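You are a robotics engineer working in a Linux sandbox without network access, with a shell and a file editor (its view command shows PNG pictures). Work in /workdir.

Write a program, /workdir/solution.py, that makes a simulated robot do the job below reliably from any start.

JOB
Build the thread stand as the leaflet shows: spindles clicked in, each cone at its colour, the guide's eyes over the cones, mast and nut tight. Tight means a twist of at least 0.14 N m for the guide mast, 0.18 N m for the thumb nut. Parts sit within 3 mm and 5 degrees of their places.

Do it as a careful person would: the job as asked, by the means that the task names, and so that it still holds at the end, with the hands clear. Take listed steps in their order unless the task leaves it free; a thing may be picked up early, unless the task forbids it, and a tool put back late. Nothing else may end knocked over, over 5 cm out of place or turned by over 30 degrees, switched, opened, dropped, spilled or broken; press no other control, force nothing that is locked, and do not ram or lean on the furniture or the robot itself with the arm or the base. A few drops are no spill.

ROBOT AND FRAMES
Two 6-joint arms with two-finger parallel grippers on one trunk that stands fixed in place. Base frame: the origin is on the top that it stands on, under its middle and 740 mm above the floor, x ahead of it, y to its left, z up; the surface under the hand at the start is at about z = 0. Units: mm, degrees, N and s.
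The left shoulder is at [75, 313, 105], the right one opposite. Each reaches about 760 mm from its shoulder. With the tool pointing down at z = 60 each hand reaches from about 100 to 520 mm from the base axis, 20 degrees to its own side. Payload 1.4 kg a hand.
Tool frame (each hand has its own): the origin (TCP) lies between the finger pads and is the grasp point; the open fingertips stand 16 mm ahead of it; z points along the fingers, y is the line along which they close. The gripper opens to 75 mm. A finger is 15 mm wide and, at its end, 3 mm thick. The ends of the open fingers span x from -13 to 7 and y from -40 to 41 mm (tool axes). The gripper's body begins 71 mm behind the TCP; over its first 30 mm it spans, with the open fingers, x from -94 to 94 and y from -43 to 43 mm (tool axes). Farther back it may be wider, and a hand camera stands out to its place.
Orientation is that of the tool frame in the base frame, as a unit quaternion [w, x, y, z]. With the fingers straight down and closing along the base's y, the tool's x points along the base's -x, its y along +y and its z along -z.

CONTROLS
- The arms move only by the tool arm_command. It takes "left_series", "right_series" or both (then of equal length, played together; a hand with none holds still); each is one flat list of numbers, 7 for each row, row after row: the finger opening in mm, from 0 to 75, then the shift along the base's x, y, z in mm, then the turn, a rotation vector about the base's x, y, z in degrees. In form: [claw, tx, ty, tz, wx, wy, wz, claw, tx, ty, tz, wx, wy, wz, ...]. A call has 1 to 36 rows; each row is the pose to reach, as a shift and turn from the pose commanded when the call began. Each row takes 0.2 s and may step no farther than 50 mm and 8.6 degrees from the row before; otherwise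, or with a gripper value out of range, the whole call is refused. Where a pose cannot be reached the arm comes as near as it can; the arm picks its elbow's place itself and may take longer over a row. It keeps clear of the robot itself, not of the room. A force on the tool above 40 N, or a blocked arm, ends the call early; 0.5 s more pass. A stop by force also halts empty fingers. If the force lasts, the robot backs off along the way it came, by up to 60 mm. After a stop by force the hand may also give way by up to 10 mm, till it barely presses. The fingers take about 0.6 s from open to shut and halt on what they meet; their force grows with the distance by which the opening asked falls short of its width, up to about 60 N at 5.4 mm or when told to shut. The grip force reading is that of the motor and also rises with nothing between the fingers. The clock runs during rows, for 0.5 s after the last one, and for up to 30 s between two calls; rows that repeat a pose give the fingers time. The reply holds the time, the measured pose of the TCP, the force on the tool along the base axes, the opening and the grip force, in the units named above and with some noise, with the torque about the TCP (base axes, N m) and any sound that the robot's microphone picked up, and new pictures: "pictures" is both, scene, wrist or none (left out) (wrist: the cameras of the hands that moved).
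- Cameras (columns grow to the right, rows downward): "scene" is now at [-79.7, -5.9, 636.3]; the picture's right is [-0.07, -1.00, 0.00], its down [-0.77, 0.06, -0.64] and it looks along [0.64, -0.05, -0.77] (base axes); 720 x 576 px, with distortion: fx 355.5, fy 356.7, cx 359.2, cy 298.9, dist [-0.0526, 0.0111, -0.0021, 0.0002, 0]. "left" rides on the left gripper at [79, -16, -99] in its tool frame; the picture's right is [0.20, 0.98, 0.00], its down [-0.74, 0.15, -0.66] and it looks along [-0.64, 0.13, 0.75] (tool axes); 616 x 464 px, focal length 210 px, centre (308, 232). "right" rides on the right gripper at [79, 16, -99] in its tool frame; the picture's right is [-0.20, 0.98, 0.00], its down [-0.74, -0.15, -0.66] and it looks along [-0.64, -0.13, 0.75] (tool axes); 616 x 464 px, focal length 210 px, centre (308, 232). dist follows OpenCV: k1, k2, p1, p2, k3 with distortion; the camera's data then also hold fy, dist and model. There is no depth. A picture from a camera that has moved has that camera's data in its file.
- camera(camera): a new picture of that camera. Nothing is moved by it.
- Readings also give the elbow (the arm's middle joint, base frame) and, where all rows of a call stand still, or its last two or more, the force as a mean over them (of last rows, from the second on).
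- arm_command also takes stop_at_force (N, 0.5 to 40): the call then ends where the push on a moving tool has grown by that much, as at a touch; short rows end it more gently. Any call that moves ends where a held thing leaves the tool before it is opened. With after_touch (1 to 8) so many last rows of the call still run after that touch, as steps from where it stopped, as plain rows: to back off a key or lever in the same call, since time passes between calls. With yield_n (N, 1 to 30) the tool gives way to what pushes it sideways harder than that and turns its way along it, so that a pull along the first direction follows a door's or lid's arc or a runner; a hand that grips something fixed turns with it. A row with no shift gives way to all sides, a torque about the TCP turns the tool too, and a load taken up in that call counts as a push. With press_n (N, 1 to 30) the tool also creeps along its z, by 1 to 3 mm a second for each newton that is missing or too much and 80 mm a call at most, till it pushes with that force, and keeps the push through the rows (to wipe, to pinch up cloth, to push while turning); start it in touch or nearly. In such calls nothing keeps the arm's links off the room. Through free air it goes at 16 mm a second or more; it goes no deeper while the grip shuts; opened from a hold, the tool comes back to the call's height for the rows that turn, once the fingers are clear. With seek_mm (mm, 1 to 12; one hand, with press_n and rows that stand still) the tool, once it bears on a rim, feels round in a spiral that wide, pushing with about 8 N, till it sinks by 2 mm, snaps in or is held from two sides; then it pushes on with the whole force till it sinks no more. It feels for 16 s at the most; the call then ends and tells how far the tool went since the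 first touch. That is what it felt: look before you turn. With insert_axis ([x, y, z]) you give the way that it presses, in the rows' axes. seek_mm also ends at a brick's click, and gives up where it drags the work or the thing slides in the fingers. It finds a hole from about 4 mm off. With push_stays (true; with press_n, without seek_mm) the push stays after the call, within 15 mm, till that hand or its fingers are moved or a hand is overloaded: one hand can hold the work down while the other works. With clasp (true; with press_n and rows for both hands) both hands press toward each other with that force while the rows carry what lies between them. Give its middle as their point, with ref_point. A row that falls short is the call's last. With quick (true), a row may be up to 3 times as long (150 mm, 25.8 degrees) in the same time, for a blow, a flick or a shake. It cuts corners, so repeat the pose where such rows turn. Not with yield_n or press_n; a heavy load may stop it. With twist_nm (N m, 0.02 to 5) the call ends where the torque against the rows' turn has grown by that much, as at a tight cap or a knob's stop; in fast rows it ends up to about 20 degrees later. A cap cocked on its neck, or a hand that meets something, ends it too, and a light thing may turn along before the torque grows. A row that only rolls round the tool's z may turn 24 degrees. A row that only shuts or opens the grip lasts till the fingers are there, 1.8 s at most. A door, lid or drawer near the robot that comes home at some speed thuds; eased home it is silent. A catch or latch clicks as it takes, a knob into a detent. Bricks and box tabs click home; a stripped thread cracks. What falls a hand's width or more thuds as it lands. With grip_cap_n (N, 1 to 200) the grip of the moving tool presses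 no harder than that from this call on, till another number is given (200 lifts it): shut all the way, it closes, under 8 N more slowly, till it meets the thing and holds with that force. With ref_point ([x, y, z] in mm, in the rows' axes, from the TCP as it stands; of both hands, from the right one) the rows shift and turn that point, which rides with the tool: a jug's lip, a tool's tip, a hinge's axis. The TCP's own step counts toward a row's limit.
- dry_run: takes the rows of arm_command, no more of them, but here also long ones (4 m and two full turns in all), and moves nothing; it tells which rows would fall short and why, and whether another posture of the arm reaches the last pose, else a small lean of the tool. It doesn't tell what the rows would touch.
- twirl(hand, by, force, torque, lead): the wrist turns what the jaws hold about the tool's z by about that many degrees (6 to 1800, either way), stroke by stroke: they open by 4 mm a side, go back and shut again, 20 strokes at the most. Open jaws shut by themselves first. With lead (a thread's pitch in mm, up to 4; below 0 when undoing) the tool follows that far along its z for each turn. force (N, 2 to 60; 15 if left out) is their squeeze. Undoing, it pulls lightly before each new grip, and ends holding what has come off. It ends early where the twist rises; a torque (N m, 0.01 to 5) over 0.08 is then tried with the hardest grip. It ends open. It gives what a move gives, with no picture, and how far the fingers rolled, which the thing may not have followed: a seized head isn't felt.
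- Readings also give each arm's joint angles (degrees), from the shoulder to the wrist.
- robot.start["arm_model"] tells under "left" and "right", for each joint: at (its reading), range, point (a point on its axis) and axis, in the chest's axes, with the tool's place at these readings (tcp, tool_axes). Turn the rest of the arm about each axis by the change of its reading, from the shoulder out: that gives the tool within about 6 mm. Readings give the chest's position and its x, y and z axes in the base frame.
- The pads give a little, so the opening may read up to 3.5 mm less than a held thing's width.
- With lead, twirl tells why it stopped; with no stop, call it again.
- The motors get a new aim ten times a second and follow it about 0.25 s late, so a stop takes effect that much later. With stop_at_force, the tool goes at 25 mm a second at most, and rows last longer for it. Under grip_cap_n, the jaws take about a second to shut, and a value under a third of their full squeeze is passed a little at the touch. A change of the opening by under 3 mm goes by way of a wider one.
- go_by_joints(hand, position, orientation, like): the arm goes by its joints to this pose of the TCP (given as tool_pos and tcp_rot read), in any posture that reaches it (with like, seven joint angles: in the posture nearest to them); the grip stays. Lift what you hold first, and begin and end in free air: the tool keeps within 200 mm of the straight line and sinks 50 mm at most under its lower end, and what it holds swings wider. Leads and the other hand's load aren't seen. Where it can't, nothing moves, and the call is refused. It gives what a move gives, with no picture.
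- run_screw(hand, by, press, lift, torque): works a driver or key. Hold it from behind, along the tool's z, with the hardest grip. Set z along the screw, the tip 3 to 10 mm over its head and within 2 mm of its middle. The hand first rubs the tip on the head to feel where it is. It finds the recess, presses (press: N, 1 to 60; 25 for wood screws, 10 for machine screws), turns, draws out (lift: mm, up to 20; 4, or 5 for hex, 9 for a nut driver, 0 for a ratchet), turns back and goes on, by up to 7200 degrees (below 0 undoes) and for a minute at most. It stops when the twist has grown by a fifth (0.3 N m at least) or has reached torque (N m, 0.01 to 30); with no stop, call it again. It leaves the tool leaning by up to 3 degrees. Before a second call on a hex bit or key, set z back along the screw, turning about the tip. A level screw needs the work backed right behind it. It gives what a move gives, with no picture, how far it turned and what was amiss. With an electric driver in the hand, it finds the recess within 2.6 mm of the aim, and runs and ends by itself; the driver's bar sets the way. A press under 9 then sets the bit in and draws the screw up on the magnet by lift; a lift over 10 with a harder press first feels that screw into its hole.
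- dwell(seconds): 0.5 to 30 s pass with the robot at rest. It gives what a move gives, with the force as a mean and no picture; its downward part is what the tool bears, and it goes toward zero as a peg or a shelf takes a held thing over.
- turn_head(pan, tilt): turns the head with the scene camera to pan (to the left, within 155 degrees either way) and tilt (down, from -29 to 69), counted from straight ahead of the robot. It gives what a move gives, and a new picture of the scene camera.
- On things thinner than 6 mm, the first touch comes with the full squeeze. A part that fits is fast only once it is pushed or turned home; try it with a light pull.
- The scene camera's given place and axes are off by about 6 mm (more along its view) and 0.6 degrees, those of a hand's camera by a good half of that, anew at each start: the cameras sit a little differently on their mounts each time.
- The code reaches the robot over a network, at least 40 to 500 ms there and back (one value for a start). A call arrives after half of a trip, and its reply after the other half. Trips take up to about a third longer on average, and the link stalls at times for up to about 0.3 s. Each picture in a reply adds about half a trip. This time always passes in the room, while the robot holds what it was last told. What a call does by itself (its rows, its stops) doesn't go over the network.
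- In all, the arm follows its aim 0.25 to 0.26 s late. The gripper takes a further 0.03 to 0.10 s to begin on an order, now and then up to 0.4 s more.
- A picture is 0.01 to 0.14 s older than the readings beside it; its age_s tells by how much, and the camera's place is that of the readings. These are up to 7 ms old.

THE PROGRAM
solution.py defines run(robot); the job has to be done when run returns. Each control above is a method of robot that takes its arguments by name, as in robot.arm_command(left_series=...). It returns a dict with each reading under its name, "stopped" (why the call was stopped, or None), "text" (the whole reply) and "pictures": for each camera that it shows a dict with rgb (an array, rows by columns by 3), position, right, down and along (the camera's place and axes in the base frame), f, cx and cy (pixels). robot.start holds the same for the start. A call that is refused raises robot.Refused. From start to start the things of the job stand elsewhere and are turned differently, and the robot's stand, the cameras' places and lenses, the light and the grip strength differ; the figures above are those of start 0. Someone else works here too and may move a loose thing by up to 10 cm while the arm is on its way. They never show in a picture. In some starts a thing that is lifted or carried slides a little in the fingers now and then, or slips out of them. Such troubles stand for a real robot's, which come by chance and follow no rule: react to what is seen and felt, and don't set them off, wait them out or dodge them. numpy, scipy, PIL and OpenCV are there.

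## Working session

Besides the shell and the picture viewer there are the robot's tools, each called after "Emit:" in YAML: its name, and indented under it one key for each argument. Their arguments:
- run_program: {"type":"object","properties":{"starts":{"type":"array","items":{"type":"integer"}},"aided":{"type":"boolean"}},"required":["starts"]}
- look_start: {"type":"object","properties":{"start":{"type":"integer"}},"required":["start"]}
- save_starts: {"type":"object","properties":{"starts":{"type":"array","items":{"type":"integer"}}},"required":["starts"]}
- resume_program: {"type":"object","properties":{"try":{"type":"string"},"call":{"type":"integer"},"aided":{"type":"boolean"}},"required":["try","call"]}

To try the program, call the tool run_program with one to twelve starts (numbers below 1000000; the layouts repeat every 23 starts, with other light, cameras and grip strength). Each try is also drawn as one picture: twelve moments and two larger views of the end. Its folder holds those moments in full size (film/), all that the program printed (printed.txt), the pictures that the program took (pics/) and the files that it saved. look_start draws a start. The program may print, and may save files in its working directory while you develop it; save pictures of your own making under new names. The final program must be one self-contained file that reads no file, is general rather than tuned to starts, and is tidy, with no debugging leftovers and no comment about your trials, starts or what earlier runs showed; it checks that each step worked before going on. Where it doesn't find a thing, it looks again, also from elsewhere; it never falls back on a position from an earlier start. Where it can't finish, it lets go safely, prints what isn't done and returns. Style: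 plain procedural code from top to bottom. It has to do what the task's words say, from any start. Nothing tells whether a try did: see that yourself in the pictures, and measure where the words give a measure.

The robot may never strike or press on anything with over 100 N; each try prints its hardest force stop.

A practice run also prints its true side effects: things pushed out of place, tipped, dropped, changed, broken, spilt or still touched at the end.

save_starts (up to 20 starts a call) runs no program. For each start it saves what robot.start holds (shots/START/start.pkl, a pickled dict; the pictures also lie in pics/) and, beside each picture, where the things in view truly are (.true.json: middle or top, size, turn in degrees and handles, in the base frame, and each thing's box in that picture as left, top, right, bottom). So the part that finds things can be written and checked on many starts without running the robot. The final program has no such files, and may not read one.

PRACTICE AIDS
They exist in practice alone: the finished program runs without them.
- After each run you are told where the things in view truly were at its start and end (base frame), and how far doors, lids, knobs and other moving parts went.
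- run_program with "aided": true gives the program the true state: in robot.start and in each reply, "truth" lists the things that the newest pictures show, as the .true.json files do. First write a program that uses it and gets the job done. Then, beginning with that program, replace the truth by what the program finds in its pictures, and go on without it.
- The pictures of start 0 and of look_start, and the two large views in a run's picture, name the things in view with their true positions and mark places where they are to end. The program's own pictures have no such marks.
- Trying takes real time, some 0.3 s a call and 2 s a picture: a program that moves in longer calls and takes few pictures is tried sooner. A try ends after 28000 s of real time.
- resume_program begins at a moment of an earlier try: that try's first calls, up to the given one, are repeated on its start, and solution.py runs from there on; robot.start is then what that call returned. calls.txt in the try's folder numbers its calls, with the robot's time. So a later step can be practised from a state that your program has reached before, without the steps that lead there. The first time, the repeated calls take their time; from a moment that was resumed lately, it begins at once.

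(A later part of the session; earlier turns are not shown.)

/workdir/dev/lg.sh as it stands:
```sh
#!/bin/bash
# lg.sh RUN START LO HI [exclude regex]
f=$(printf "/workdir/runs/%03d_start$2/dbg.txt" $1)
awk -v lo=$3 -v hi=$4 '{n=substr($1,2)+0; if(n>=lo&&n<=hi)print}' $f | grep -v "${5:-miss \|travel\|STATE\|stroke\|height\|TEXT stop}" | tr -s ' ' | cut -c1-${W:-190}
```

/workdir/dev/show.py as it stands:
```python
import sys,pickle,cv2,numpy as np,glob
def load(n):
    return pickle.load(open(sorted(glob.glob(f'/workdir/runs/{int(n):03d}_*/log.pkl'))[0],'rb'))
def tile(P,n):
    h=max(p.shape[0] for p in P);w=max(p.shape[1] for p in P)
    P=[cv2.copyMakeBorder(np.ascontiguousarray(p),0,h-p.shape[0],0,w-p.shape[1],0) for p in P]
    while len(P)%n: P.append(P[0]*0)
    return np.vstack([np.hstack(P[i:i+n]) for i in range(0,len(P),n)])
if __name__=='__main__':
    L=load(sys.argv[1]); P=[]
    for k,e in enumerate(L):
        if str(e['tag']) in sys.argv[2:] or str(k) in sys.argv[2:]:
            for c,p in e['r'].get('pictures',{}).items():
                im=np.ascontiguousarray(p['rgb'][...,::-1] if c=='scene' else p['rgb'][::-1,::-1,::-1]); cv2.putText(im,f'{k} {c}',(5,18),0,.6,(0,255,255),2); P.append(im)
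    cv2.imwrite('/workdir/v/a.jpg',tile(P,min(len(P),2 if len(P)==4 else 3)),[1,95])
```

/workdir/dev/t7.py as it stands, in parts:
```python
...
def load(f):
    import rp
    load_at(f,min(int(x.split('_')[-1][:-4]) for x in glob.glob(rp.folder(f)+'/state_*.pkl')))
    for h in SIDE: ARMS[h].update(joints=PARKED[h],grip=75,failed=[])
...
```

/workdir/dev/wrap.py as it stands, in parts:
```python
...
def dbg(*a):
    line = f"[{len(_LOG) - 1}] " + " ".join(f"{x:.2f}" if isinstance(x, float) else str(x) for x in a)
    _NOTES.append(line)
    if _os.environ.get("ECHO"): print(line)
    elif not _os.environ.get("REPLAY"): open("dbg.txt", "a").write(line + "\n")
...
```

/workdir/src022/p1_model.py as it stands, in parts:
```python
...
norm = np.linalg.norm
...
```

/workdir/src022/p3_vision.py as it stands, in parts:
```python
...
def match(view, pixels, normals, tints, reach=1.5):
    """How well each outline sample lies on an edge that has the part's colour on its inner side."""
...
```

```bash
cd /workdir; cat > dev/ins3.py <<'EOF'
import glob,pickle,re,sys,numpy as np,collections
from scipy.spatial.transform import Rotation
np.set_printoptions(suppress=True,precision=1,linewidth=200)
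num=lambda s:np.array(list(map(float,re.findall(r'-?\d+\.\d*(?:e-?\d+)?',s))))
want=sys.argv[1]; least=int(sys.argv[2])
def flush():
    global T
    if T and kind==want and len(T)>=least:
        print(d[14:],hand,f'tilt {tilt:.0f}', 'call',T[0][0])
        for t in T: print('    ',' '.join(t[1:]))
    T=[]
for d in sorted(sum((glob.glob(f'/workdir/runs/{int(r):03d}_start*') for r in sys.argv[3:]),[])):
    try: L=pickle.load(open(d+'/log.pkl','rb'))
    except Exception: continue
    T=[];kind=None
    for l in open(d+'/dbg.txt'):
        m=re.match(r'\[(\d+)\] +(\S+) (.*)',l)
        if not m: continue
        i,k,r=int(m[1]),m[2],m[3]
        if k=='PLAN':
            flush(); kind=r.split()[0]; kind='cone' if kind in('red','blue','green','yellow') else kind; hand='left' if 'left' in r else 'right'; tilt=num(r)[1]
        elif k=='aim':
            A=Rotation.from_quat(np.roll(L[i-1]['r'][hand+'_tcp_rot'],-1)).as_matrix(); y=A[:2,1]/np.linalg.norm(A[:2,1]); x=np.array([y[1],-y[0]]); M=np.array([x,y])
            aim=num(r)[:2]; T.append([i,'aim %.1f,%.1f:'%tuple(M@aim)])
        elif k in('lowered','seen') and T:
            v=num(r); T[-1].append(('S' if k=='seen' else '')+'(%.1f,%.1f,%.1f)'%(*(M@(v[:2]+aim)),v[2]))
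        elif k=='held' and T:
            v=num(r)
            if abs(v[1:4]).max()>0.7: T[-1].append('slid(%.1f,%.1f|%.1f)'%(v[1],v[3],v[5]))
        elif k in('screw','press','down','TROUBLE') and T: T[-1].append(k); flush()
EOF
export OMP_NUM_THREADS=1; python3 dev/ins3.py mast 2 21 22
```

```text
021_start117 right tilt 30 call 60
     aim 0.0,0.0: (-2.9,0.4,-1.9)
     aim 1.8,-0.3: (-1.9,-0.1,-7.9) S(-1.7,0.7,-8.2) screw
022_start139 right tilt 40 call 68
     aim 0.0,0.0: (-1.1,0.0,-1.7) (5.0,0.9,-1.9) slid(4.6,-3.9|2.3)
     aim -2.7,-0.3: (-2.6,-0.4,-1.9) (5.8,-0.1,-1.8) slid(5.3,-3.2|2.4)
     aim -4.1,-0.1: (-2.1,-0.9,-3.0) (0.9,-0.6,-8.2) S(1.5,-0.2,-8.0)
     aim -5.4,0.0: (-2.7,-0.1,-3.2) (1.4,-0.1,-3.2)
     aim -5.9,-0.0: (-3.5,-0.2,-3.4) (0.1,0.3,-3.4)
     aim -6.8,-0.0: (-4.1,0.3,-3.5) (1.0,0.8,-3.5)
     aim -6.8,-0.0: (-3.9,0.3,-3.3) (0.6,0.6,-3.5)
     aim -6.8,-0.0: (-4.3,0.2,-3.4) (0.3,0.2,-3.4)
     aim -7.0,0.1: (-4.8,0.0,-3.1) (0.7,0.8,-3.4)
     aim -7.0,0.1: (-3.1,-0.1,-3.6) (1.2,0.7,-3.6)
     aim -7.0,0.1: (-4.4,0.3,-3.2) (-1.5,0.7,-3.5) slid(1.7,-2.0|0.9)
     aim -7.3,-0.2: (-5.7,-0.2,-3.2) (-0.7,0.3,-3.3) TROUBLE
022_start143 right tilt 50 call 66
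     aim 0.0,0.0: (1.5,0.4,-2.1) (5.9,1.0,-2.0) slid(2.5,-4.1|1.7)
     aim -3.0,-0.1: (-0.9,-0.1,-1.5)
     aim -1.2,0.1: (6.9,1.0,-1.2)
     aim -2.7,0.0: (1.9,-0.5,-1.5)
     aim -3.9,0.5: (-0.5,-0.7,-1.6)
     aim -6.3,0.9: (1.8,2.2,-1.2)
     aim -7.0,0.4: (-3.9,0.7,-1.4)
     aim -2.9,0.2: (3.6,1.2,-1.5)
     aim -3.8,0.4: (4.0,2.5,-1.3)
     aim -4.1,0.4: (0.5,1.0,-1.4) slid(2.3,-2.8|1.3)
     aim -6.9,-0.2: (-3.5,-0.8,-1.5)
     aim -5.8,0.5: (-2.4,1.2,-1.4) TROUBLE
022_start144 right tilt 70 call 117
     aim 0.0,0.0: (-9.3,3.5,-13.8) slid(2.4,-7.2|2.7) S(-17.1,4.8,-13.3) (-6.6,4.5,-13.8) slid(2.8,-9.8|3.6) S(-17.2,4.9,-13.4) slid(0.1,-0.8|0.2)
     aim 2.6,-1.4: (-5.7,4.0,-12.9) slid(2.0,-10.3|3.8) S(-16.8,4.5,-12.7) (-1.7,3.9,-12.9) slid(0.4,-7.5|2.8) S(-9.7,2.8,-12.2) slid(-0.3,1.2|-0.4)
     aim 3.6,-2.1: (4.2,-1.1,-5.4) slid(0.9,-11.2|4.2) S(-8.2,-0.9,-5.6) (3.3,-0.7,-9.4) slid(-0.0,-11.5|4.3) S(-8.9,-1.1,-9.2) slid(-0.2,-7.2|2.6)
     aim 4.0,-2.3: (10.0,-6.7,2.0) slid(-0.9,-8.6|3.1)
     aim -1.0,0.6: (3.5,-2.3,1.8)
     aim -3.0,1.7: (2.9,-0.7,1.9)
     aim -3.8,2.2: (1.5,1.0,1.8)
     aim -4.5,1.7: (2.0,0.0,2.0)
     aim -4.9,2.1: (1.0,1.3,1.9)
     aim -5.0,1.5: (1.4,-0.8,2.0)
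     aim -5.3,2.2: (-0.3,0.8,2.1)
     aim -5.9,1.8: (-0.4,1.1,1.9) TROUBLE
022_start148 right tilt 50 call 67
     aim 0.0,0.0: (4.5,0.1,-1.7)
     aim -2.7,-0.1: (1.5,-0.3,-1.6)
     aim -4.4,0.1: (2.4,-0.5,-1.9)
     aim -5.2,-0.3: (3.3,-0.1,-1.4)
     aim -5.5,-0.4: (0.2,-0.2,-1.5)
     aim -6.5,-0.5: (-3.0,-1.7,-1.2)
     aim -5.6,0.6: (0.6,1.0,-1.1)
     aim -6.3,-0.0: (-2.0,-0.4,-1.4)
     aim -5.6,0.2: (4.5,-0.1,-1.6)
     aim -6.0,-0.2: (-1.9,1.7,-1.3)
     aim -5.2,-1.2: (-0.7,-0.3,-1.5)
     aim -7.4,-0.9: (-2.5,-0.4,-1.3) TROUBLE
022_start155 left tilt 70 call 155
     aim 0.0,0.0: (5.2,0.4,-1.6)
     aim -2.4,0.1: (0.4,-1.1,-5.2) S(-0.6,-0.9,-5.8) TROUBLE
```

```bash
cd /workdir; export OMP_NUM_THREADS=1; python3 dev/ins3.py nut 3 21 22; python3 dev/ins3.py spindle 5 22
```

```text
021_start117 right tilt 50 call 729
     aim 0.0,0.0: (-1.2,1.3,-0.9)
     aim 1.0,-1.2: (2.1,-1.2,-0.8)
     aim -0.3,-0.5: (-0.3,1.0,-1.1)
     aim -0.2,-1.8: (1.8,-1.5,-0.8)
     aim -1.3,-1.2: (0.2,-0.5,-0.9)
     aim -2.7,-1.5: (-1.4,-0.5,-0.7)
     aim 0.1,-0.0: (3.1,0.2,-1.6)
     aim -1.0,0.5: (1.8,0.2,-1.1)
     aim -2.8,-1.6: (-1.9,-1.4,-1.0)
     aim -1.5,-1.8: (0.3,-2.0,-1.1)
     aim -1.0,1.5: (2.5,1.4,-0.9)
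     aim -2.1,1.7: (0.0,2.0,-1.0) TROUBLE
021_start117 right tilt 50 call 807
     aim 0.0,0.0: (0.6,0.0,-1.1)
     aim -1.1,0.2: (0.4,0.7,-0.8)
     aim -1.9,-0.9: (-0.9,-1.1,-0.9)
     aim -2.1,0.8: (0.1,1.1,-1.0)
     aim -1.0,-1.5: (0.9,-1.6,-1.0)
     aim -3.3,0.5: (-0.4,-0.2,-0.8)
     aim -4.1,1.3: (-3.5,1.9,-1.2)
     aim -2.9,0.6: (-1.3,0.6,-1.0)
     aim 0.4,0.5: (1.9,0.4,-1.1)
     aim -3.5,-0.8: (-2.3,-0.2,-0.9)
     aim -1.7,1.8: (0.4,1.3,-1.0)
     aim -1.9,-1.8: (-1.2,-1.5,-1.1) TROUBLE
021_start117 right tilt 40 call 936
     aim 0.0,0.0: (1.4,0.4,-0.9)
     aim -1.3,-0.3: (0.1,-0.4,-1.0)
     aim -1.9,0.8: (0.8,1.7,-1.2)
     aim -2.9,-0.1: (-1.8,-0.0,-1.3)
     aim -1.4,-1.7: (0.8,-1.5,-0.7)
     aim -2.6,0.8: (0.7,0.8,-1.1)
     aim -3.6,1.1: (-0.4,1.3,-1.2)
     aim -3.8,-1.1: (-1.3,-1.3,-1.3)
     aim -4.1,1.3: (-2.2,1.3,-1.4)
     aim -0.1,-0.9: (1.6,-0.7,-1.4)
     aim -2.2,-1.8: (-0.6,-1.1,-1.2)
     aim -2.7,0.6: (-1.4,0.4,-1.3) TROUBLE
021_start117 right tilt 40 call 1004
     aim 0.0,0.0: (2.1,0.4,-1.2)
     aim -1.4,-0.4: (-1.0,-0.1,-1.5)
     aim -0.3,-0.9: (0.9,-0.6,-1.5) (4.7,-0.2,-5.2) S(4.1,-0.2,-4.8) screw
021_start134 right tilt 60 call 635
     aim 0.0,0.0: (1.7,-0.8,-0.7)
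     aim -1.2,0.7: (0.9,0.7,-0.3)
     aim -2.3,-0.0: (-0.6,1.4,-0.1)
     aim -2.2,-1.4: (-0.8,-1.6,-0.5)
     aim -1.9,-0.4: (0.1,-0.4,-0.2)
     aim -3.5,-0.1: (-2.0,-0.8,-0.4)
     aim -2.8,0.9: (-1.4,0.8,-0.4)
     aim -0.9,-1.3: (1.2,-0.8,-0.3)
     aim -1.0,1.3: (1.1,1.3,-0.3)
     aim -1.8,-1.9: (0.5,-0.9,-0.6)
     aim -3.7,-0.5: (-2.2,-0.1,-0.2)
     aim 0.8,0.1: (2.8,-0.8,-4.4) S(3.0,-0.4,-4.0) screw
022_start139 right tilt 65 call 940
     aim 0.0,0.0: (0.0,-0.2,0.9)
     aim -1.7,0.3: (-1.4,-0.6,-0.0)
     aim 1.6,0.5: (4.7,2.5,-1.6)
     aim -0.0,-1.1: (1.6,-0.8,0.8)
     aim -3.9,-0.4: (-2.3,-0.7,-0.8) slid(0.4,-3.0|8.2)
     aim -0.4,0.3: (2.1,-1.2,-0.2)
     aim -1.2,1.5: (1.6,2.9,-0.5) slid(-0.4,2.9|-7.6)
     aim -1.6,0.0: (-0.6,-0.3,0.2)
     aim -0.2,0.5: (0.6,1.0,0.5)
     aim 1.5,-0.1: (4.1,0.2,0.8)
     aim 0.2,-0.0: (0.2,-0.2,0.2)
     aim 1.5,0.2: (5.9,0.0,-0.3) TROUBLE
022_start139 right tilt 65 call 1013
     aim 0.0,0.0: (1.1,-0.2,0.8)
     aim -1.8,0.1: (-1.2,0.1,-0.1)
     aim -0.5,0.2: (0.7,-0.4,1.0)
     aim -3.2,0.4: (-2.4,0.3,-0.9)
     aim 1.6,0.2: (5.9,0.5,0.4)
     aim -0.4,-0.1: (0.2,0.5,0.5)
     aim 1.0,-0.5: (5.2,-1.2,0.4) slid(0.0,-1.5|4.7)
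     aim -0.6,0.2: (3.6,0.0,1.7) slid(-0.2,1.2|-2.7)
     aim -1.5,0.2: (-0.4,0.5,0.9)
     aim 0.1,-0.2: (1.7,0.2,1.7)
     aim -3.0,-1.2: (-3.1,-1.1,-1.5) (-2.4,-1.1,-1.2)
     aim -1.8,-1.1: (-1.2,-1.0,-0.6) TROUBLE
022_start143 right tilt 65 call 1931
     aim 0.0,0.0: (-0.3,-0.4,0.2)
     aim 1.7,0.3: (6.5,2.4,-4.4) S(6.4,4.2,-4.0) (6.3,3.6,-3.7) S(6.1,4.3,-3.9) (6.8,4.1,-5.1) S(6.7,4.5,-5.6)
     aim -0.1,-1.1: (0.5,-0.8,1.1)
     aim -2.9,-0.5: (-2.2,-1.0,-0.1)
     aim 1.1,0.1: (3.7,0.2,1.6)
     aim -0.3,0.1: (4.7,1.6,0.8)
     aim -1.7,-0.3: (-1.1,-0.9,0.3)
     aim -0.1,0.3: (-0.8,0.2,0.2)
     aim 1.5,0.2: (4.8,0.4,1.5)
     aim -0.3,0.0: (0.2,0.4,0.8)
     aim 0.9,-0.4: (2.3,-0.1,1.5)
     aim -3.8,0.1: (-4.7,0.5,-1.7) (-4.1,0.4,-1.6) (-3.8,-0.2,-1.6) TROUBLE
022_start146 right tilt 70 call 1085
     aim 0.0,0.0: (4.5,-0.3,0.4)
     aim -2.5,0.0: (0.6,1.4,2.3)
     aim -3.2,-1.0: (-0.6,-0.8,2.1)
     aim -1.1,-0.6: (1.8,-0.5,1.9)
     aim -4.6,-0.1: (-4.6,-1.0,2.0)
     aim -2.8,0.6: (3.4,0.4,1.8)
     aim -4.9,-0.1: (1.3,-1.3,2.0)
     aim -5.5,0.0: (-4.4,0.2,2.2)
     aim -3.9,0.0: (-0.4,-0.2,2.6)
     aim -5.0,0.4: (-6.4,0.2,-4.1) S(-7.3,0.9,-4.4) screw
022_start152 right tilt 70 call 934
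     aim 0.0,0.0: (-0.1,1.3,-1.3)
     aim 0.3,-1.0: (1.7,-1.1,-0.1)
     aim -1.5,-0.4: (-0.7,-0.6,-4.3) S(-1.0,-0.5,-4.9) screw
022_start144 left tilt 50 call 480
     aim 0.0,0.0: (4.9,-0.3,-0.4) slid(2.2,1.5|0.2)
     aim -2.5,-0.1: (1.5,-0.2,-3.2) (1.8,0.2,-3.3) (2.9,1.8,-10.9) slid(-0.3,-0.8|0.5) S(2.6,0.3,-10.2)
     aim -4.1,-0.6: (1.8,-0.3,-2.5)
     aim -5.0,-0.8: (-0.6,-0.8,-2.5)
     aim -5.9,-0.3: (-5.2,0.0,-2.9) (-2.0,1.9,-2.8)
     aim -5.5,-1.2: (-2.7,-0.1,-2.6)
     aim -3.2,-0.8: (-1.1,0.5,-2.5) (0.8,1.5,-3.0) (2.5,1.2,-9.9) S(2.3,0.2,-10.0)
     aim -4.3,-0.9: (0.1,-0.2,-2.5)
     aim -4.8,-0.3: (-2.5,0.8,-2.5)
     aim -3.1,-0.5: (-0.7,-0.2,-2.8) (2.7,1.4,-6.7) S(2.3,0.2,-6.7) (3.2,1.6,-7.8) S(2.6,0.2,-8.2)
     aim -4.1,-0.6: (-2.0,0.6,-2.4) (0.6,1.3,-2.6)
     aim -5.5,-1.4: (-4.6,-0.9,-2.7) (2.7,1.5,-4.4) (2.5,1.5,-7.4) S(2.4,0.3,-7.3) TROUBLE
022_start144 left tilt 50 call 621
     aim 0.0,0.0: (5.5,-3.5,-0.2)
     aim -2.6,0.9: (3.2,-2.3,-0.0)
     aim -3.9,1.1: (0.6,1.3,-2.1)
     aim -5.0,0.4: (-0.6,-1.9,-0.6)
     aim -5.2,1.2: (-0.7,-0.7,-0.6)
     aim -2.4,1.3: (0.2,0.5,-5.8) S(-0.4,0.3,-6.1) press
022_start146 right tilt 75 call 405
     aim 0.0,0.0: (1.9,0.8,-1.5) (5.6,1.5,-1.5)
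     aim -2.9,-0.6: (2.8,3.8,-0.5)
     aim -3.5,-1.3: (1.8,0.7,-1.3)
     aim -4.9,-1.1: (-0.1,0.6,0.0)
     aim -6.2,-1.3: (-1.1,1.9,0.4)
     aim -6.0,-1.5: (-1.2,1.2,0.1) slid(1.0,-5.1|3.3)
     aim -6.0,-1.8: (-2.2,0.1,-3.0)
     aim -3.0,-2.1: (-1.7,-0.1,-7.4) TROUBLE
```

```bash
cd /workdir; export OMP_NUM_THREADS=1; W=170 dev/lg.sh 22 139 880 950; echo; W=170 dev/lg.sh 22 146 1000 1090; cat dev/crop.py
```

```text
[880] look right nut:Y(0.60/0.60/1.0/0.4)
[883] gap 28.10 [0.54 0.36 0.34]
[885] look right nut:Y(0.86/0.72/0.7/1.2)
[885] held 28.10 0 [-1.59 -0.16 -0.19 0.34 -3.73 -0.02]
[887] TEXT heard: thud
[887] TROUBLE practice drop
[893] glance []
[896] look scene plate:Y guide:Y green:Y yellow:Y pad 3:Y pad 2:Y blue:Y red:Y mast:Y rack:Y
[896] find nut scene True (1.16, 0.77, 443, -260, 15, 90, 154) (1.15, 0.72, 443, -257, 13, 62, 179) (1.09, 0.68, 439, -262, 13, 62, 100)
[897] glance []
[900] look right nut:N(0.35/0.25/1.0/2.9)
[903] look right nut:N(0.33/0.24/1.0/2.9) blue:Y pad 1:Y green:Y pad 3:Y
[906] look right nut:N(0.42/0.43/1.0/1.4)
[906] find nut right True (1.11, 0.71, 447, -261, 11, 180, 137) (0.78, 0.5, 449, -262, 7, 58, 169) (0.65, 0.4, 441, -261, 13, 62, -92)
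[906] PLAN nut right 12.97 -140.00 [ 447.24 -260.95 24. ] [ 324.13 -269.83 19.76]
[909] look right nut:Y(0.78/0.75/1.0/0.4)
[911] look right nut:Y(0.78/0.55/1.0/1.1)
[914] gap 28.10 [-0.8 0.15 -0.66]
[916] look right nut:Y(0.82/0.53/0.7/1.2)
[916] held 28.10 0 [-0.43 -0.36 0.59 -0.38 1.58 -0.27]
[919] look right nut:Y(0.74/0.55/0.7/1.1)
[919] held 28.10 0 [-0.3 0.08 0.55 -2.01 -0.94 -2.15]
[926] look right nut:Y(0.46/0.46/1.0/1.7)
[926] PLAN nut right 2.20 65.00 [ 318.43 -262.59 15.1 ] [ 0. 0. 181.]
[929] look right nut:Y(0.76/0.61/1.0/2.0 SLID)
[931] look right nut:Y(0.71/0.52/1.0/0.6)
[933] gap 28.40 [-0.58 0.74 -0.23]
[935] look right nut:Y(0.76/0.60/0.6/0.6)
[935] held 28.40 0 [-0.38 0.09 0.38 -0.01 0.05 0.07]
[938] look right nut:Y(0.63/0.41/0.6/0.8) plate:?() mast:Y(0.85/0.65/0.2/0.5) guide:Y(0.68/0.36/0.9/2.1)
[938] held 28.40 0 [ 0.06 0.07 -0.07 -0.04 0.51 0.05]
[940] look right nut:Y(0.70/0.32/0.6/0.9) plate:?() mast:Y(0.92/0.74/0.2/0.9) guide:Y(0.59/0.35/0.9/1.7)
[940] held 28.40 0 [-0.04 -0.1 0.09 0.02 0.16 0.02]
[940] aim [0. 0.] [-0.04 0.1 ]
[943] lowered [ 0.18 -0.13 0.91] [-1.5 -2.2 1.9]
[945] look right nut:N(0.68/0.30/0.6/0.6) plate:?() mast:Y(0.92/0.70/0.2/0.3) guide:Y(0.55/0.36/0.9/1.5)
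[945] held 28.10 2 [-0. -0. -0.01 -0. -0. -0. ]
[945] aim [-1.41 -1.03] [-0.04 0.09]
[949] lowered [ 0.87 -0.34 -0.04] [-2.4 -1.4 2.3]

[1002] lowered [ 0.89 -0.46 -9.76] [ 0.4 0.2 -0.6]
[1003] look right guide:Y(0.67/0.55/0.8/0.6) plate:Y(1.00/0.92/0.4/0.2) mast:Y(0.88/0.74/0.9/1.0)
[1003] held 29.60 0 [-0. 0. 0. 0. -0. -0.]
[1003] seen at [ 0.21 0.12 -9.8 ] 0.18
[1005] look right guide:Y(0.65/0.51/0.7/0.4 SLID) plate:Y(1.00/0.93/0.4/0.4)
[1005] held 29.60 0 [ 0.2 0.24 0. -1.14 0.59 0.49]
[1006] down [ 0.6 -0.56 1.92] [ 0.1 -0.8 0.1]
[1009] look right plate:Y(1.00/0.89/0.3/0.4) guide:Y(0.71/0.58/0.9/1.3)
[1009] PLACED guide 2 [-0.18 0.24 -0.35] 1.12 0.10
[1010] glance []
[1010] PLAN nut left 7.19 50.00 [ 168.8 -314.33 -0.26] [ 0. 0. 181.]
[1016] look left nut:Y(0.86/0.52/1.0/0.5)
[1018] look left nut:Y(0.75/0.54/1.0/1.9 SLID)
[1023] gap 28.60 [-0.44 0.36 -0.4 ]
[1025] look left nut:Y(0.81/0.56/0.7/1.3)
[1025] held 28.60 0 [-0.23 0.27 0.81 -0.89 1.03 -0.8 ]
[1027] TEXT heard: thud
[1027] TROUBLE practice drop
[1033] glance []
[1037] look scene plate:Y guide:Y yellow:Y green:Y pad 1:Y pad 0:Y adapter 0:Y pad 2:Y adapter 1:Y red:Y pad 3:Y blue:Y mast:Y rack:Y
[1037] find nut scene True (0.87, 0.58, 489, -429, 13, 62, -52) (0.87, 0.52, 490, -431, 15, 90, 67) (0.81, 0.55, 489, -426, 15, 90, -50)
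[1038] glance []
[1041] look right nut:N(0.47/0.28/1.0/0.4) blue:Y red:Y
[1044] look right red:Y nut:N(0.43/0.39/1.0/1.9) blue:Y
[1047] look right blue:Y nut:Y red:Y
[1047] find nut right True (1.05, 0.65, 491, -431, 13, 92, 71) (0.81, 0.5, 491, -432, 13, 89, -96) (0.78, 0.48, 494, -419, 15, 90, -96)
[1047] PLAN nut right 21.59 110.00 [ 486.82 -442.77 15.04] [ 238. -240. 15.1]
[1050] look right nut:Y(0.86/0.64/1.0/0.7) blue:Y red:Y
[1052] look right nut:Y(0.85/0.62/1.0/0.6)
[1059] gap 27.90 [-0.47 1.09 0.37]
[1061] look right nut:Y(0.91/0.62/0.6/0.8)
[1061] held 27.90 0 [ 0.57 -0.25 0.29 -0.08 1.02 -0.09]
[1064] look right nut:Y(0.88/0.68/0.6/0.3)
[1064] held 27.90 0 [-0.06 0. 0.06 0.02 0.25 0.03]
[1070] look right nut:Y(0.83/0.75/1.0/0.2) green:Y
[1070] PLAN nut right 1.39 70.00 [ 237.81 -239.95 15.09] [ 0. 0. 181.]
[1073] look right nut:Y(0.79/0.71/1.0/0.5) plate:Y green:Y pad 0:Y
[1075] look right nut:Y(0.81/0.65/1.0/0.4)
[1078] gap 28.20 [ 0.03 0.1 -0.19]
[1080] look right nut:Y(0.82/0.76/0.6/1.4)
[1080] held 28.20 0 [-1.65 -0.2 0.9 0.06 -2.83 -0.11]
[1083] look right nut:Y(0.74/0.56/0.6/2.1 SLID) plate:?() mast:Y(0.88/0.70/0.3/1.4) guide:Y(0.54/0.39/0.9/1.1)
[1083] held 28.20 0 [ -2.88 -0.01 1.73 0.33 -10.24 -0.01]
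[1085] look right nut:Y(0.71/0.56/0.7/0.4) plate:?() mast:Y(0.90/0.71/0.4/1.8) guide:Y(0.56/0.41/0.9/1.7)
[1085] held 28.20 0 [-0.06 -0.03 0.02 0.14 -0.28 -0.09]
[1085] aim [0. 0.] [-0.06 -0.13]
[1088] lowered [3.97 2.11 0.44] [ 0.4 0.3 -0.3]
[1090] look right nut:Y(0.66/0.56/0.7/0.3) plate:?() mast:Y(0.88/0.69/0.4/1.1) guide:Y(0.57/0.45/0.9/1.0)
[1090] held 28.20 0 [-0.06 -0.02 0.07 0.09 -0.1 -0.05]
[1090] aim [-2.1 -1.27] [-0.07 -0.14]
"""crop.py mode scale x0 y0 x1 y1 cols RUN:START:i,j,k ... (fractions of the upright picture)"""
import sys,cv2,numpy as np
import rp
from show import tile
mode=sys.argv[1]; s=float(sys.argv[2]); x0,y0,x1,y1=map(float,sys.argv[3:7]); P=[]
def add(t,im):
    h,w=im.shape[:2]; im=np.ascontiguousarray(im[int(h*y0):int(h*y1),int(w*x0):int(w*x1)]); cv2.putText(im,t,(5,18),0,.6,(0,255,255),2); P.append(im)
for a in sys.argv[8:]:
    f,want=a.rsplit(':',1); want=list(map(int,want.split(',')))
    if mode=='raw':
        L,F=rp.pics(rp.folder(f))
        for w in want:
            (i,c),p=max(((k,p) for k,p in F.items() if k[0]<=w),key=lambda x:x[0]); im=cv2.resize(cv2.imread(p),None,fx=s,fy=s,interpolation=cv2.INTER_CUBIC); add(f'{f}:{i}',im if c=='scene' else im[::-1,::-1])
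    else: rp.replay(f,max(want),lambda G,i,v: add(f'{f}:{i}',rp.overlay(G,v,s=s)) if i in want else None)
cv2.imwrite('/workdir/v/a.jpg',tile(P,int(sys.argv[7])),[1,92])
```

```bash
cd /workdir; cat src/p4*.py src/p6*.py
```

```text
# ------------------------------------------------------------------ finding things on the table

BOXES = {}
LEAFLET_HALF = 210
TABLE_GRID = np.mgrid[30:690:3, -650:860:3, 0:1].reshape(3, -1).T.astype(float)
KEY_SPOTS = {"pad": ("dark", [10]), "adapter": ("dark", [17]), "guide": ("dark", [8]), "nut": ("brass", [18]),
             "mast": ("grey", [165]), "spindle": ("grey", [30, 85]), "rack": ("grey", [89]),
             **{colour: (colour, [40]) for colour in COLOURS}}
LEAST_SCORE = {"pad": 0.5, "adapter": 0.48, "guide": 0.45, "nut": 0.52, "mast": 0.48, "spindle": 0.45, "rack": 0.4,
               **{colour: 0.4 for colour in COLOURS}}
EMPTY_SPOTS = []
SOUGHT_IN_VAIN = []


def find_plate(view):
    """Finds the square of four colour dots, and so the plate and which colour belongs where."""
    dots = []
    for colour in COLOURS:
        _, _, stats, centres = cv2.connectedComponentsWithStats(np.uint8(view["tints"][TINTS.index(colour)] > 0.5))
        places = points_at_height(view, centres, PLATE_TOP)
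        dots.append(places[(stats[:, 4] > 12) & (stats[:, 4] < 220) & on_table(places)])
    best = None
    for choice in np.ndindex(*map(len, dots)):
        places = np.array([dot[index] for dot, index in zip(dots, choice)])
        spokes = (places - places.mean(0)) @ [1, 1j, 0]
        axes = rot_z(np.angle(-np.sum(spokes ** 4)) / 4)
        misses = norm((places - places.mean(0)) @ axes - DOTS[:, None], axis=2)
        if best is None or misses.min(1).max() < best[0]:
            best = misses.min(1).max(), (places.mean(0), axes), [COLOURS[index] for index in misses.argmin(1)]
    if best is None or best[0] > 9:
        return False
    set_part("plate", "plate", best[1], pose_spread(12, 0.7, 0.05, 2))
    PARTS["plate"]["colours"] = best[2]
    return bool(measure(view, "plate"))


def find_leaflet(view):
    """Notes the leaflet's foot line behind the plate, so that the hands keep off it."""
    centre = part_pose("plate")[0]
    grid = np.mgrid[125:500:4, -330:331:10, 0:1].T[0] + [*centre[:2], 0]
    paper = lookup(view["tints"], TINTS.index("grey"), pixels_of(view, grid))
    runs = np.lib.stride_tricks.sliding_window_view(paper, 8, axis=1).min(2) > 0.4
    feet = grid[np.arange(len(grid)), runs.argmax(1)][runs.any(1)] - [0, centre[1], 0]
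    inner = feet[abs(feet[:, 1]) < 150]
    if len(inner) > 15:
        slope = np.median((inner[8:, 0] - inner[:-8, 0]) / (inner[8:, 1] - inner[:-8, 1]))
        ahead = np.median(inner[:, 0] - slope * inner[:, 1])
        along, middles = feet[abs(feet[:, 0] - ahead - slope * feet[:, 1]) < 12, 1], np.arange(-120, 121, 5)
        counts = (abs(along - middles[:, None]) <= LEAFLET_HALF).sum(1)
        middles = middles[counts >= counts.max() - 1]
        axes = rot_z(-np.arctan(slope)) @ rot_y(12 * DEG)
        BOXES["leaflet"] = (([ahead, centre[1], 0] + axes @ [20, middles.mean(), 150], axes),
                            np.array([22, LEAFLET_HALF + np.ptp(middles) / 2, 160]))


def looks_alike(kind, other):
    """Whether a part of another kind could be taken for one of this kind."""
    tints = [KEY_SPOTS[kind][0], "light" if other == "plate" else KEY_SPOTS[other][0]]
    return tints[0] in ("grey", tints[1]) or sorted(tints) == ["brass", "yellow"]


def sight_limits(view, kind, *without):
    """For each pixel, the level distance from the camera up to which a part of this kind can be made out.

    The known parts cut it short; it is nil on those that look alike, on the colour dots and on the robot.
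    """
    (eye, axes), spokes, rows = camera_pose(view), ring(1, 0.4), standing_frusta(*without)
    ends = rows[:, :3] + np.outer([0, 1], rows[:, 6])[..., None] * rows[:, 3:6]
    layers = sorted(zip(norm((ends - eye)[..., :2], axis=2).min(0), rows), key=lambda layer: -layer[0])
    unlike = [name for name, part in PARTS.items() if not looks_alike(kind, part["kind"])]
    dots = [np.r_[chain(part_pose("plate"), (dot, np.eye(3)))[0], UP, 1, 11, 11] for dot in DOTS]
    limits = np.full(view["hidden"].shape, 1e4, np.float32)
    for distance, row in layers + [(0.0, row) for row in [*standing_frusta(*without, *unlike), *dots]]:
        rim = spokes[:, :2] @ np.linalg.svd(row[None, 3:6])[2][1:]
        local = (row[:3] + np.vstack([rim * row[7], rim * row[8] + row[3:6] * row[6]]) - eye) @ axes
        if local[:, 2].min() > 20:
            hull = cv2.convexHull(project(view, local).round().astype(np.int32))
            cv2.fillConvexPoly(limits, hull, distance)
            cv2.polylines(limits, [hull], True, distance, 3)
    return limits * (cv2.dilate(np.uint8(view["hidden"]), np.ones((9, 9), np.uint8)) == 0)


def scores_at(view, kind, places, axes, limits):
    """How well the part's outline matches at each of many places; hidden stretches count a little against it.

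    A few samples of the outline sort out the hopeless places first.
    """
    scores, distances = np.zeros(len(places)), norm((places - camera_pose(view)[0])[:, :2], axis=1)
    cells = pixels_of(view, places) // (0.35 * view["lens"][0, 0]) @ [1000, 1]
    for cell in np.unique(cells):
        group = np.nonzero(cells == cell)[0]
        middle = places[group].mean(0)
        whole = whole_outline(view, kind, (middle, axes), 3)
        for step in (len(whole[0]) // 14 + 1, 1):
            points, normals, tints = (column[::step] for column in whole)
            pixels = pixels_of(view, points + (places[group] - middle)[:, None])
            shown = lookup(limits[None], 0, pixels) > distances[group, None]
            scores[group] = (match(view, pixels, normals, tints) * shown).sum(1) / (0.75 * shown.sum(1) + 0.25 * len(points) + 1)
            group = group[scores[group] > 0.25]
    return scores


def over_plate(places, margin=0.0):
    return abs((places - part_pose("plate")[0]) @ part_pose("plate")[1])[..., :2].max(-1) < PLATE_HALF + margin


def vacant_spots(view, name, without):
    """The spots in a camera's range at which a part may lie: on the table or, once it was lost, on the plate."""
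    spots = TABLE_GRID[(view["camera"] == "scene") | (norm((TABLE_GRID - camera_pose(view)[0])[:, :2], axis=1) < 420)]
    free = ~over_plate(spots, 8) | (over_plate(spots, -8) & (name in LOST))
    if "leaflet" in BOXES:
        (middle, axes), half = BOXES["leaflet"]
        local = (spots - middle) @ axes
        free &= (local[:, 0] < -half[0] - 18) | (abs(local[:, 1]) > half[1] + local[:, 0])
    for row in standing_frusta("plate", *without):
        if row[2] < 12 and row[5] > 0.9:
            free &= (spots[:, 0] - row[0]) ** 2 + (spots[:, 1] - row[1]) ** 2 > (row[7] + 5) ** 2
    return spots[free] + PLATE_TOP * over_plate(spots[free])[:, None] * UP


def candidates(view, name, spots, limits):
    """For each way in which a part may rest, the few poses at which its outline matches a picture best.

    Only such poses are scored in which the part's first and last key spot show the right colour.
    """
    kind, chosen = PART_KINDS[name], []
    tint, heights = KEY_SPOTS[kind]
    keys = np.outer(heights, UP) + ([RACK_HOLES[spindle] for spindle in racked()] if kind == "rack" else 0)
    slack = np.ones((9, 9) if kind in COLOURS else (5, 5), np.uint8)
    shade = cv2.dilate(view["tints"][TINTS.index(tint)] * (limits > 0), slack)[None] > 0.3
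    for lean_deg in RESTING_LEANS_DEG[kind][:None if name in LOST else 1]:
        place, axes = standing_on(kind, np.zeros(3), rot_y(lean_deg * DEG))
        place -= (place + axes @ keys[0]) * [1, 1, 0]
        hits, found = spots[lookup(shade, 0, pixels_of(view, spots + place + axes @ keys[0]))], []
        span, step = {"rack": (360 if name in PARTS else 180, 3), "guide": (90, 3)}.get(kind, (360, 300 / MIDDLE[kind][2] if lean_deg % 180 else 360))
        for spin in map(rot_z, np.arange(0, span, step) * DEG):
            places = hits + spin @ place
            places = places[lookup(shade, 0, pixels_of(view, places + spin @ axes @ keys[-1]))]
            scores = scores_at(view, kind, places, spin @ axes, limits)
            found += [(scores[k], (places[k], spin @ axes)) for k in np.nonzero(scores > 0.6 * LEAST_SCORE[kind])[0]]
        best = []
        for _, pose in sorted(found, key=lambda entry: -entry[0])[:2000]:
            if len(best) < (20 if kind == "spindle" else 5) and all(norm(pose[0] - other[0]) > 20 or norm(pose[1] - other[1]) > 1.5 for other in best):
                best.append(pose)
        chosen += best
    if kind == "spindle" and "rack" in PARTS:
        chosen += [chain(part_pose("rack"), (hole - PIN * UP, np.eye(3))) for hole in RACK_HOLES.values()]
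    return chosen


def shrunk(view, factor):
    """A view with pixels so many times as large."""
    tones = cv2.GaussianBlur(view["tones"], (0, 0), 0.45 * factor - 0.44)[::factor, ::factor].copy()
    return dict(view, lens=view["lens"] / [[factor], [factor], [1]], hidden=view["hidden"][::factor, ::factor],
                tints=tint_maps(*cv2.split(tones)), edges=edge_maps(tones))


def best_nearby(kind, pose, views, others, step):
    """The score over all views and the pose that is best of many up to about a step away from this one."""
    size = norm(SKIN[kind][:, :3] - MIDDLE[kind], axis=1).mean()
    changes = step * np.sqrt(np.linspace(0, 1, 400))[:, None] * SAMPLES[:400] / np.repeat([1, size], 3)
    scores = np.zeros(len(changes))
    for view in views:
        points, normals, tints, share = outline(view, kind, pose, others, 3)
        if len(points):
            pixels, rates = pixel_rates(view, points, middle_of(kind, pose))
            pixels = pixels + np.tensordot(changes, rates, 1)
            shown = ~lookup(view["hidden"][None], 0, pixels)
            scores += (match(view, pixels, normals, tints) * shown).mean(1) * share / (0.75 * share + 0.25)
    return scores.max() / len(views), tipped(kind, pose, changes[scores.argmax()])


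def free_poses(kind, seeds, views, world):
    """The few poses around some seeds that suit several pictures best, for a part that may lean on or lie across anything."""
    jolts = SAMPLES[:30] * pose_spread(8, 8, 20, 20) + np.r_[10 * UP, 0, 0, 0]
    poses = seeds + [tipped(kind, pose, jolt) for pose, jolt in zip(itertools.cycle(seeds), jolts)]
    for factor, steps in ((4, (10, 7, 5, 4, 3)), (2, (4, 3, 2, 1.5)), (1, (3, 1.5, 1, 0.7, 0.5))):
        coarse, found = [shrunk(view, factor) for view in views], []
        for pose in poses + [end_for_end(kind, pose) for pose in poses[:2]]:
            for step in steps:
                score, pose = best_nearby(kind, pose, coarse, world[0], step)
            afloat = abs(gaps_to(placed(pose, SKIN[kind]), world).min())
            found.append((score - 0.01 * max(afloat - 3, 0), pose))
        poses = [pose for _, pose in sorted(found, key=lambda entry: -entry[0])[:max(len(found) // 3, 6)]]
    return poses + [end_for_end(kind, poses[0])]


def one_sidedness(view, pose):
    """How unlike the two sides of a supposed spindle look, from 0 to 1; if they differ, it is rather the edge of something."""
    axis = pose[0] + np.outer(np.arange(10, 100, 8), pose[1][:, 2])
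    across = np.cross(pose[1][:, 2], pose[0] - camera_pose(view)[0])
    sides = pixels_of(view, axis + np.outer([-14, 14], across / norm(across))[:, None])
    return np.ptp(lookup(view["tints"], TINTS.index("grey"), sides).mean(1))


def missing():
    """The loose parts that were never found, were lost, or were not where they should be at the last look."""
    return [name for name in PART_KINDS if name not in racked() and (name != "rack" or racked())
            and (name not in PARTS or (PARTS[name]["misses"] and not PARTS[name]["holder"]))]


def locate(name, views, radius=np.inf):
    """Looks through some pictures for a part, around where it is expected, and takes the pose that suits them best.

    After each search in vain, a poorer match will do.
    """
    kind, without, best = PART_KINDS[name], missing() + racked() * (name == "rack"), (-np.inf, None)
    least = LEAST_SCORE[kind] - 0.06 * min(SOUGHT_IN_VAIN.count(name), 3) / np.sqrt(len(views))
    if name in ("mast", "rack") and name not in LOST:
        sights = [sight_limits(view, kind, *without, *(set(PARTS) - {"mast", *RACK_HOLES})) for view in views]
    else:
        sights = [sight_limits(view, kind, *without) for view in views]
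    expected = spot_of(name) if name in PARTS else LOST.get(name, spot_of("plate"))
    others = standing_frusta(*without)
    notes = []  # dbg
    spots = vacant_spots(views[0], name, without)
    spots = spots[norm(spots - expected, axis=1) < radius + MIDDLE[kind][2]]
    poses = [pose for view, limits in zip(views, sights) for pose in candidates(view, name, spots, limits)]
    if len(views) > 1:
        poses += free_poses(kind, [part_pose(name)] + poses, views, surroundings(*without))
    for pose in poses:
        middle, scores, snugs = middle_of(kind, pose), [], []
        modes = about(middle - pose[0], pose_spread(3, 0.3, 0.3, 3 + 10 * (kind in ("nut", "adapter"))))
        for view, limits in zip(views, sights):
            fit = best_fit(view, kind, pose, others, modes @ modes.T) or dict(pose=pose, snug=0.0)
            pose = fit["pose"]
            scores.append(scores_at(view, kind, pose[0][None], pose[1], limits)[0]
                          - (0.2 * one_sidedness(view, pose) if kind == "spindle" else 0))
            snugs.append(fit["snug"])
        score = np.mean(scores)
        if len(views) == 1:
            score -= 0.1 * sum(norm((middle - spot)[:2]) < 30 for spot in EMPTY_SPOTS)
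        merit = score + 0.5 * np.mean(snugs) - norm(middle - expected) / 4000
        notes.append((round(float(merit), 2), round(float(score), 2), *middle.round().astype(int).tolist(), round(lean(pose) / DEG), round(np.arctan2(*pose[1][1::-1, 2]) / DEG)))  # dbg
        if score > least and merit > best[0]:
            best = merit, pose
    dbg("find", name, views[0]["camera"], best[1] is not None, *[n for k, n in enumerate(sorted(notes)[::-1]) if all(norm(np.subtract(n[2:], m[2:]) * [1, 1, 1, 0.3, 0.3 * (10 < n[5] < 170)]) > 9 for m in sorted(notes)[::-1][:k])][:3])
    if best[1] is not None:
        note_found(name, best[1], views)


def resting(kind, pose):
    """The pose in which a part would come to rest on the table or the plate."""
    tip = min(np.array(RESTING_LEANS_DEG[kind]) * DEG - lean(pose), key=abs)
    hinge, spot = np.cross(UP, pose[1][:, 2]), middle_of(kind, pose) * [1, 1, 0]
    return standing_on(kind, spot + PLATE_TOP * over_plate(spot) * UP, turn(tip * hinge / (norm(hinge) + 1e-9)) @ pose[1])


def note_found(name, pose, views):
    """Takes in a part that has turned up. One that was lost stays unsure until it has been seen from two sides."""
    kind = PART_KINDS[name]
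    if kind == "pad" and lean(pose) > 90 * DEG:
        pose = end_for_end(kind, pose)
    rest = resting(kind, pose)
    if kind == "spindle" and lean(pose) < 45 * DEG:
        set_part(name, kind, pose, pose_spread(2, 0.2, 2, 0), pivot=PIN)
    elif len(views) > 1 and abs(placed(pose, SKIN[kind]) - placed(rest, SKIN[kind])).max() > 6:
        set_part(name, kind, pose, pose_spread(3, 2, 3, 3), pivot=MIDDLE[kind][2])
    else:
        set_part(name, kind, rest, pose_spread(10, 0.1, 0.1, 4), pivot=MIDDLE[kind][2])
    for spindle in racked() if kind == "rack" else ():
        set_part(spindle, "spindle", (RACK_HOLES[spindle] - PIN * UP, np.eye(3)), pose_spread(0.3, 0.2, 0.2, 0), "rack", PIN)
    for view in views:
        measure(view, name, 0.35)
    PARTS[name].update(misses=0, unsure=name in LOST and len(views) < 2)


def find_missing(view, names):
    for name in names:
        if name in missing():
            locate(name, [view])


# ------------------------------------------------------------------ looking

def snap(camera):
    return make_view(camera, act("camera", camera=camera)["pictures"][camera])


def looseness(name):
    """The modes in which a part may have slid or been nudged since the last look."""
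    kind, holder, (place, axes) = PARTS[name]["kind"], PARTS[name]["holder"], own_pose(name)
    if holder in SIDE:
        swing, roll = 0.5 if kind == "spindle" and name not in LOST else 5, 4 if kind == "guide" else 0.5
        return np.c_[about(8 * UP - place, np.r_[0.7, 0.2, 0.7, np.array([roll, swing, roll]) * DEG]),
                     np.r_[4 * UP @ tool_pose(holder)[1], 0, 0, 0]]
    if holder:
        return about(PIN * UP, pose_spread(0, 0, 3 * (holder == "rack"), 4 * (kind == "guide")))
    return about(axes @ MIDDLE[kind], pose_spread(5, 0, 0, 4))


def dark_top(view, pose):
    """How clearly, from 0 to 1, a spindle's top shows here as it does between the fingers, where it mirrors their black."""
    light = lookup(view["tones"][None, ..., 0], 0, pixels_of(view, pose[0] + np.outer([101, 103, 104, 108, 109], pose[1][:, 2])))
    return ramp(light[3:].mean() - max(light[:3].max(), -1.2), 0.1, 0.7)


def note_slide(view, name):
    """A held part may have slid far down in the fingers while its flanks look the same, so each height is tried."""
    part, pose, others, drops = PARTS[name], part_pose(name), standing_frusta(name, "plate", "rack"), np.arange(-10, 35, 2.5)
    root = about(tool_pose(part["holder"])[0] - pose[0], pose_spread(0.7, 1, 1, 1))
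    fits = [fine_fit(view, part["kind"], raised(pose, -drop), others, root, np.zeros(6)) for drop in drops]
    merits = np.array([fit["snug"] + fit["score"] - 0.008 * norm(fit["guess"]) ** 2
                       + 0.25 * (part["kind"] == "spindle" and dark_top(view, fit["pose"]))
                       if fit and fit["share"] > 0.25 else 0 for fit in fits])
    if merits.max() > max(merits[abs(drops) < 3].max() + 0.13, 0.9):
        dbg("  SLIDE", name, drops[merits.argmax()], merits.max(), merits[abs(drops) < 3].max())
        down = -UP @ tool_pose(part["holder"])[1]
        part.update(pose=(part["pose"][0] + drops[merits.argmax()] * down, part["pose"][1]), close_ups=0)
        doubt(name, np.r_[2 * down, 0, 0, 0][:, None])


def look(camera, *first, reach=np.inf):
    """Takes a picture and fits the named parts, then the others within reach. Returns the view with what it showed."""
    view = snap(camera)
    eye = camera_pose(view)[0]
    others = sorted((name for name in PARTS if name not in racked()), key=lambda name: (
        name != "plate", PARTS[name]["kind"] in ("spindle", "mast", "rack"), norm(part_pose(name)[0] - eye)))
    view["seen"] = {}
    if held_by(camera) in first and not fallen(held_by(camera)):
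        note_slide(view, held_by(camera))
    for name in [*first, *others]:
        if name not in view["seen"] and (name in first or norm(part_pose(name)[0] - eye) < reach):
            view["seen"][name] = measure(view, name, loose=looseness(name) * (name in first))
    dbg("  look", camera, " ".join(f"{n}:{'?YN'[[None, True, False].index(s)]}" + ("(" + view.get("fits", {}).get(n, "") + ")") * (n in first or s is False) for n, s in view["seen"].items() if s is not None or n in first))
    return view


def bearing(hand, place):
    return np.arctan2(place[1] - SHOULDER[hand][1], place[0] - SHOULDER[hand][0])


def tool_axes(yaw, tilt):
    """The tool pointing down, tilted toward the yaw's direction, with its fingers closing level."""
    return rot_z(yaw) @ rot_y(np.pi - tilt)


def facing(tool):
    """The yaw of a tool pose, as tool_axes takes it."""
    return np.arctan2(-tool[1][0, 1], tool[1][1, 1])


def viewpoint(hand, spot, aside, tilt, nearest, margin=35):
    """Joint angles from which the hand's camera sees a spot, from as near as there is room; None if there are none."""
    room, axes = room_for(hand), tool_axes(bearing(hand, spot) + aside, tilt)
    for distance in range(nearest, 480, 25):
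        joints = joints_for(hand, (spot - axes @ [55 - 0.26 * distance, 0, distance], axes))
        joints = np.clip(joints, JOINT_LOW + 4 * DEG, JOINT_HIGH - 4 * DEG)
        palm = forward(hand, joints)[0] - forward(hand, joints)[1] @ TOOL - SHOULDER[hand]
        if room(joints) > margin and abs(joints[0]) < 100 * DEG and palm @ rot_z(joints[0])[:, 0] > 70:
            return joints
    return None


def survey():
    """Parks the arms and looks over the table until the plate and all parts are found."""
    for hand in SIDE:
        park(hand)
    for pan in (5, 30, -20, 5):
        if pan != ROBOT["pan"]:
            act("turn_head", pan=pan, tilt=55)
            ROBOT["pan"] = pan
        view = look("scene")
        if view["seen"].get("plate") or find_plate(view):
            if "leaflet" not in BOXES:
                find_leaflet(view)
            find_missing(view, missing())
            if not missing() and pan == 5:
                return
    if "plate" not in PARTS:
        raise Trouble("the base plate is not in sight")


def glance():
    """Sees whether the loose parts are still where they were."""
    view = snap("scene")
    gone = [name for name, part in PARTS.items() if not part["holder"] and measure(view, name, 0.35, learn=False) is False]
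    dbg("  glance", gone)
    find_missing(view, gone)


def look_at(spot, aside, nearest, *first):
    """Looks at a spot with the nearer hand's camera, or else with the other's. Returns the view, or None."""
    for hand in sorted(SIDE, key=lambda hand: abs(norm(spot - SHOULDER[hand]) - 330)):
        park(OTHER[hand])
        ARMS[hand]["grip"] = 75.0
        for tilt in (15, 35):
            joints = viewpoint(hand, spot, aside * DEG, tilt * DEG, nearest, 20 + nearest / 10)
            if joints is not None:
                travel(hand, joints)
                return look(hand, *first, reach=2 * nearest + 150)
    return None


def examine(name):
    """Looks at a part that has turned up again from the three sides that show it best, to tell for sure how it lies."""
    kind, others, options, views = PARTS[name]["kind"], standing_frusta(name), [], []
    spot, skin = middle_of(kind, part_pose(name)), placed(part_pose(name), SKIN[kind])[:, :3]
    for hand in SIDE:
        park(hand)
        ARMS[hand]["grip"] = 75.0
    for hand, aside, tilt in itertools.product(SIDE, range(-80, 81, 40), (15, 40)):
        joints = viewpoint(hand, spot, aside * DEG, tilt * DEG, 85 if kind in ("mast", "guide") else 50, 25)
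        if joints is not None:
            eye = chain(pose_at(hand, joints), MOUNT[hand])[0]
            options.append([blocked(eye, skin, others, 0).mean() + norm(eye - spot) / 500, hand, joints, (eye - spot) / norm(eye - spot)])
    for _ in options[:3]:
        _, hand, joints, side = min(options, key=lambda option: option[0])
        for option in options:
            option[0] += 0.6 * np.exp(-norm(option[3] - side) ** 2 / 0.3)
        park(OTHER[hand])
        travel(hand, joints)
        views.append(look(hand, reach=400))
    PARTS[name]["misses"] = 1
    if views:
        locate(name, views, 70 + 60 * (kind == "spindle"))
    PARTS[name]["unsure"] = False
    if PARTS[name]["misses"]:
        forget(name)
        EMPTY_SPOTS.append(spot)


def seek(names):
    """Looks with the hands' cameras till these parts are found: where they were last known, and then all over the table."""
    spots = [spot_of(name) if name in PARTS else LOST[name] for name in names if name in PARTS or name in LOST]
    spots += [np.array([x, y, 0.0]) for x, y in ((210, 300), (130, 490), (130, 110), (520, 330), (130, -110), (210, -300),
                                                 (130, -490), (520, 50), (330, 580), (520, -250), (330, -520))]
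    for spot in spots:
        view = look_at(spot, 0, 130) if set(names) & set(missing()) else None
        if view:
            find_missing(view, missing())
    SOUGHT_IN_VAIN.extend(set(names) & set(missing()))


def calibrate(hand):
    """Looks at the known parts from several postures, which tells the arm's and the camera's errors."""
    places = np.array([part_pose(name)[0] for name in PARTS])
    own = places[np.argsort(norm(places - SHOULDER[hand] - [300, 0, 0], axis=1))[:6]].mean(0)
    plate = part_pose("plate")[0]
    park(OTHER[hand])
    for spot, aside, tilt, nearest in ((plate, 0, 40, 330), (plate, 50, 35, 260), (own, 55, 30, 220),
                                       (own, -55, 30, 170), (own, 0, 15, 120), (plate, -55, 25, 120), (plate, 10, 10, 90)):
        joints = viewpoint(hand, spot, aside * SIDE[hand] * DEG, tilt * DEG, nearest, 30 + nearest / 8)
        if joints is not None:
            travel(hand, joints)
            view = look(hand, "plate", reach=600)
            if any(view["seen"].values()):
                find_missing(view, [name for name in missing() if name not in PARTS])
```

```bash
cd /workdir/dev; export OMP_NUM_THREADS=1; python3 crop.py raw 3 0.3 0.1 0.7 0.6 3 22:139:926,935,940 22:143:1926,1931 22:146:1080,1085 22:146:1160 22:152:934
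```

```text
(no output)
```

View /workdir/v/a.jpg

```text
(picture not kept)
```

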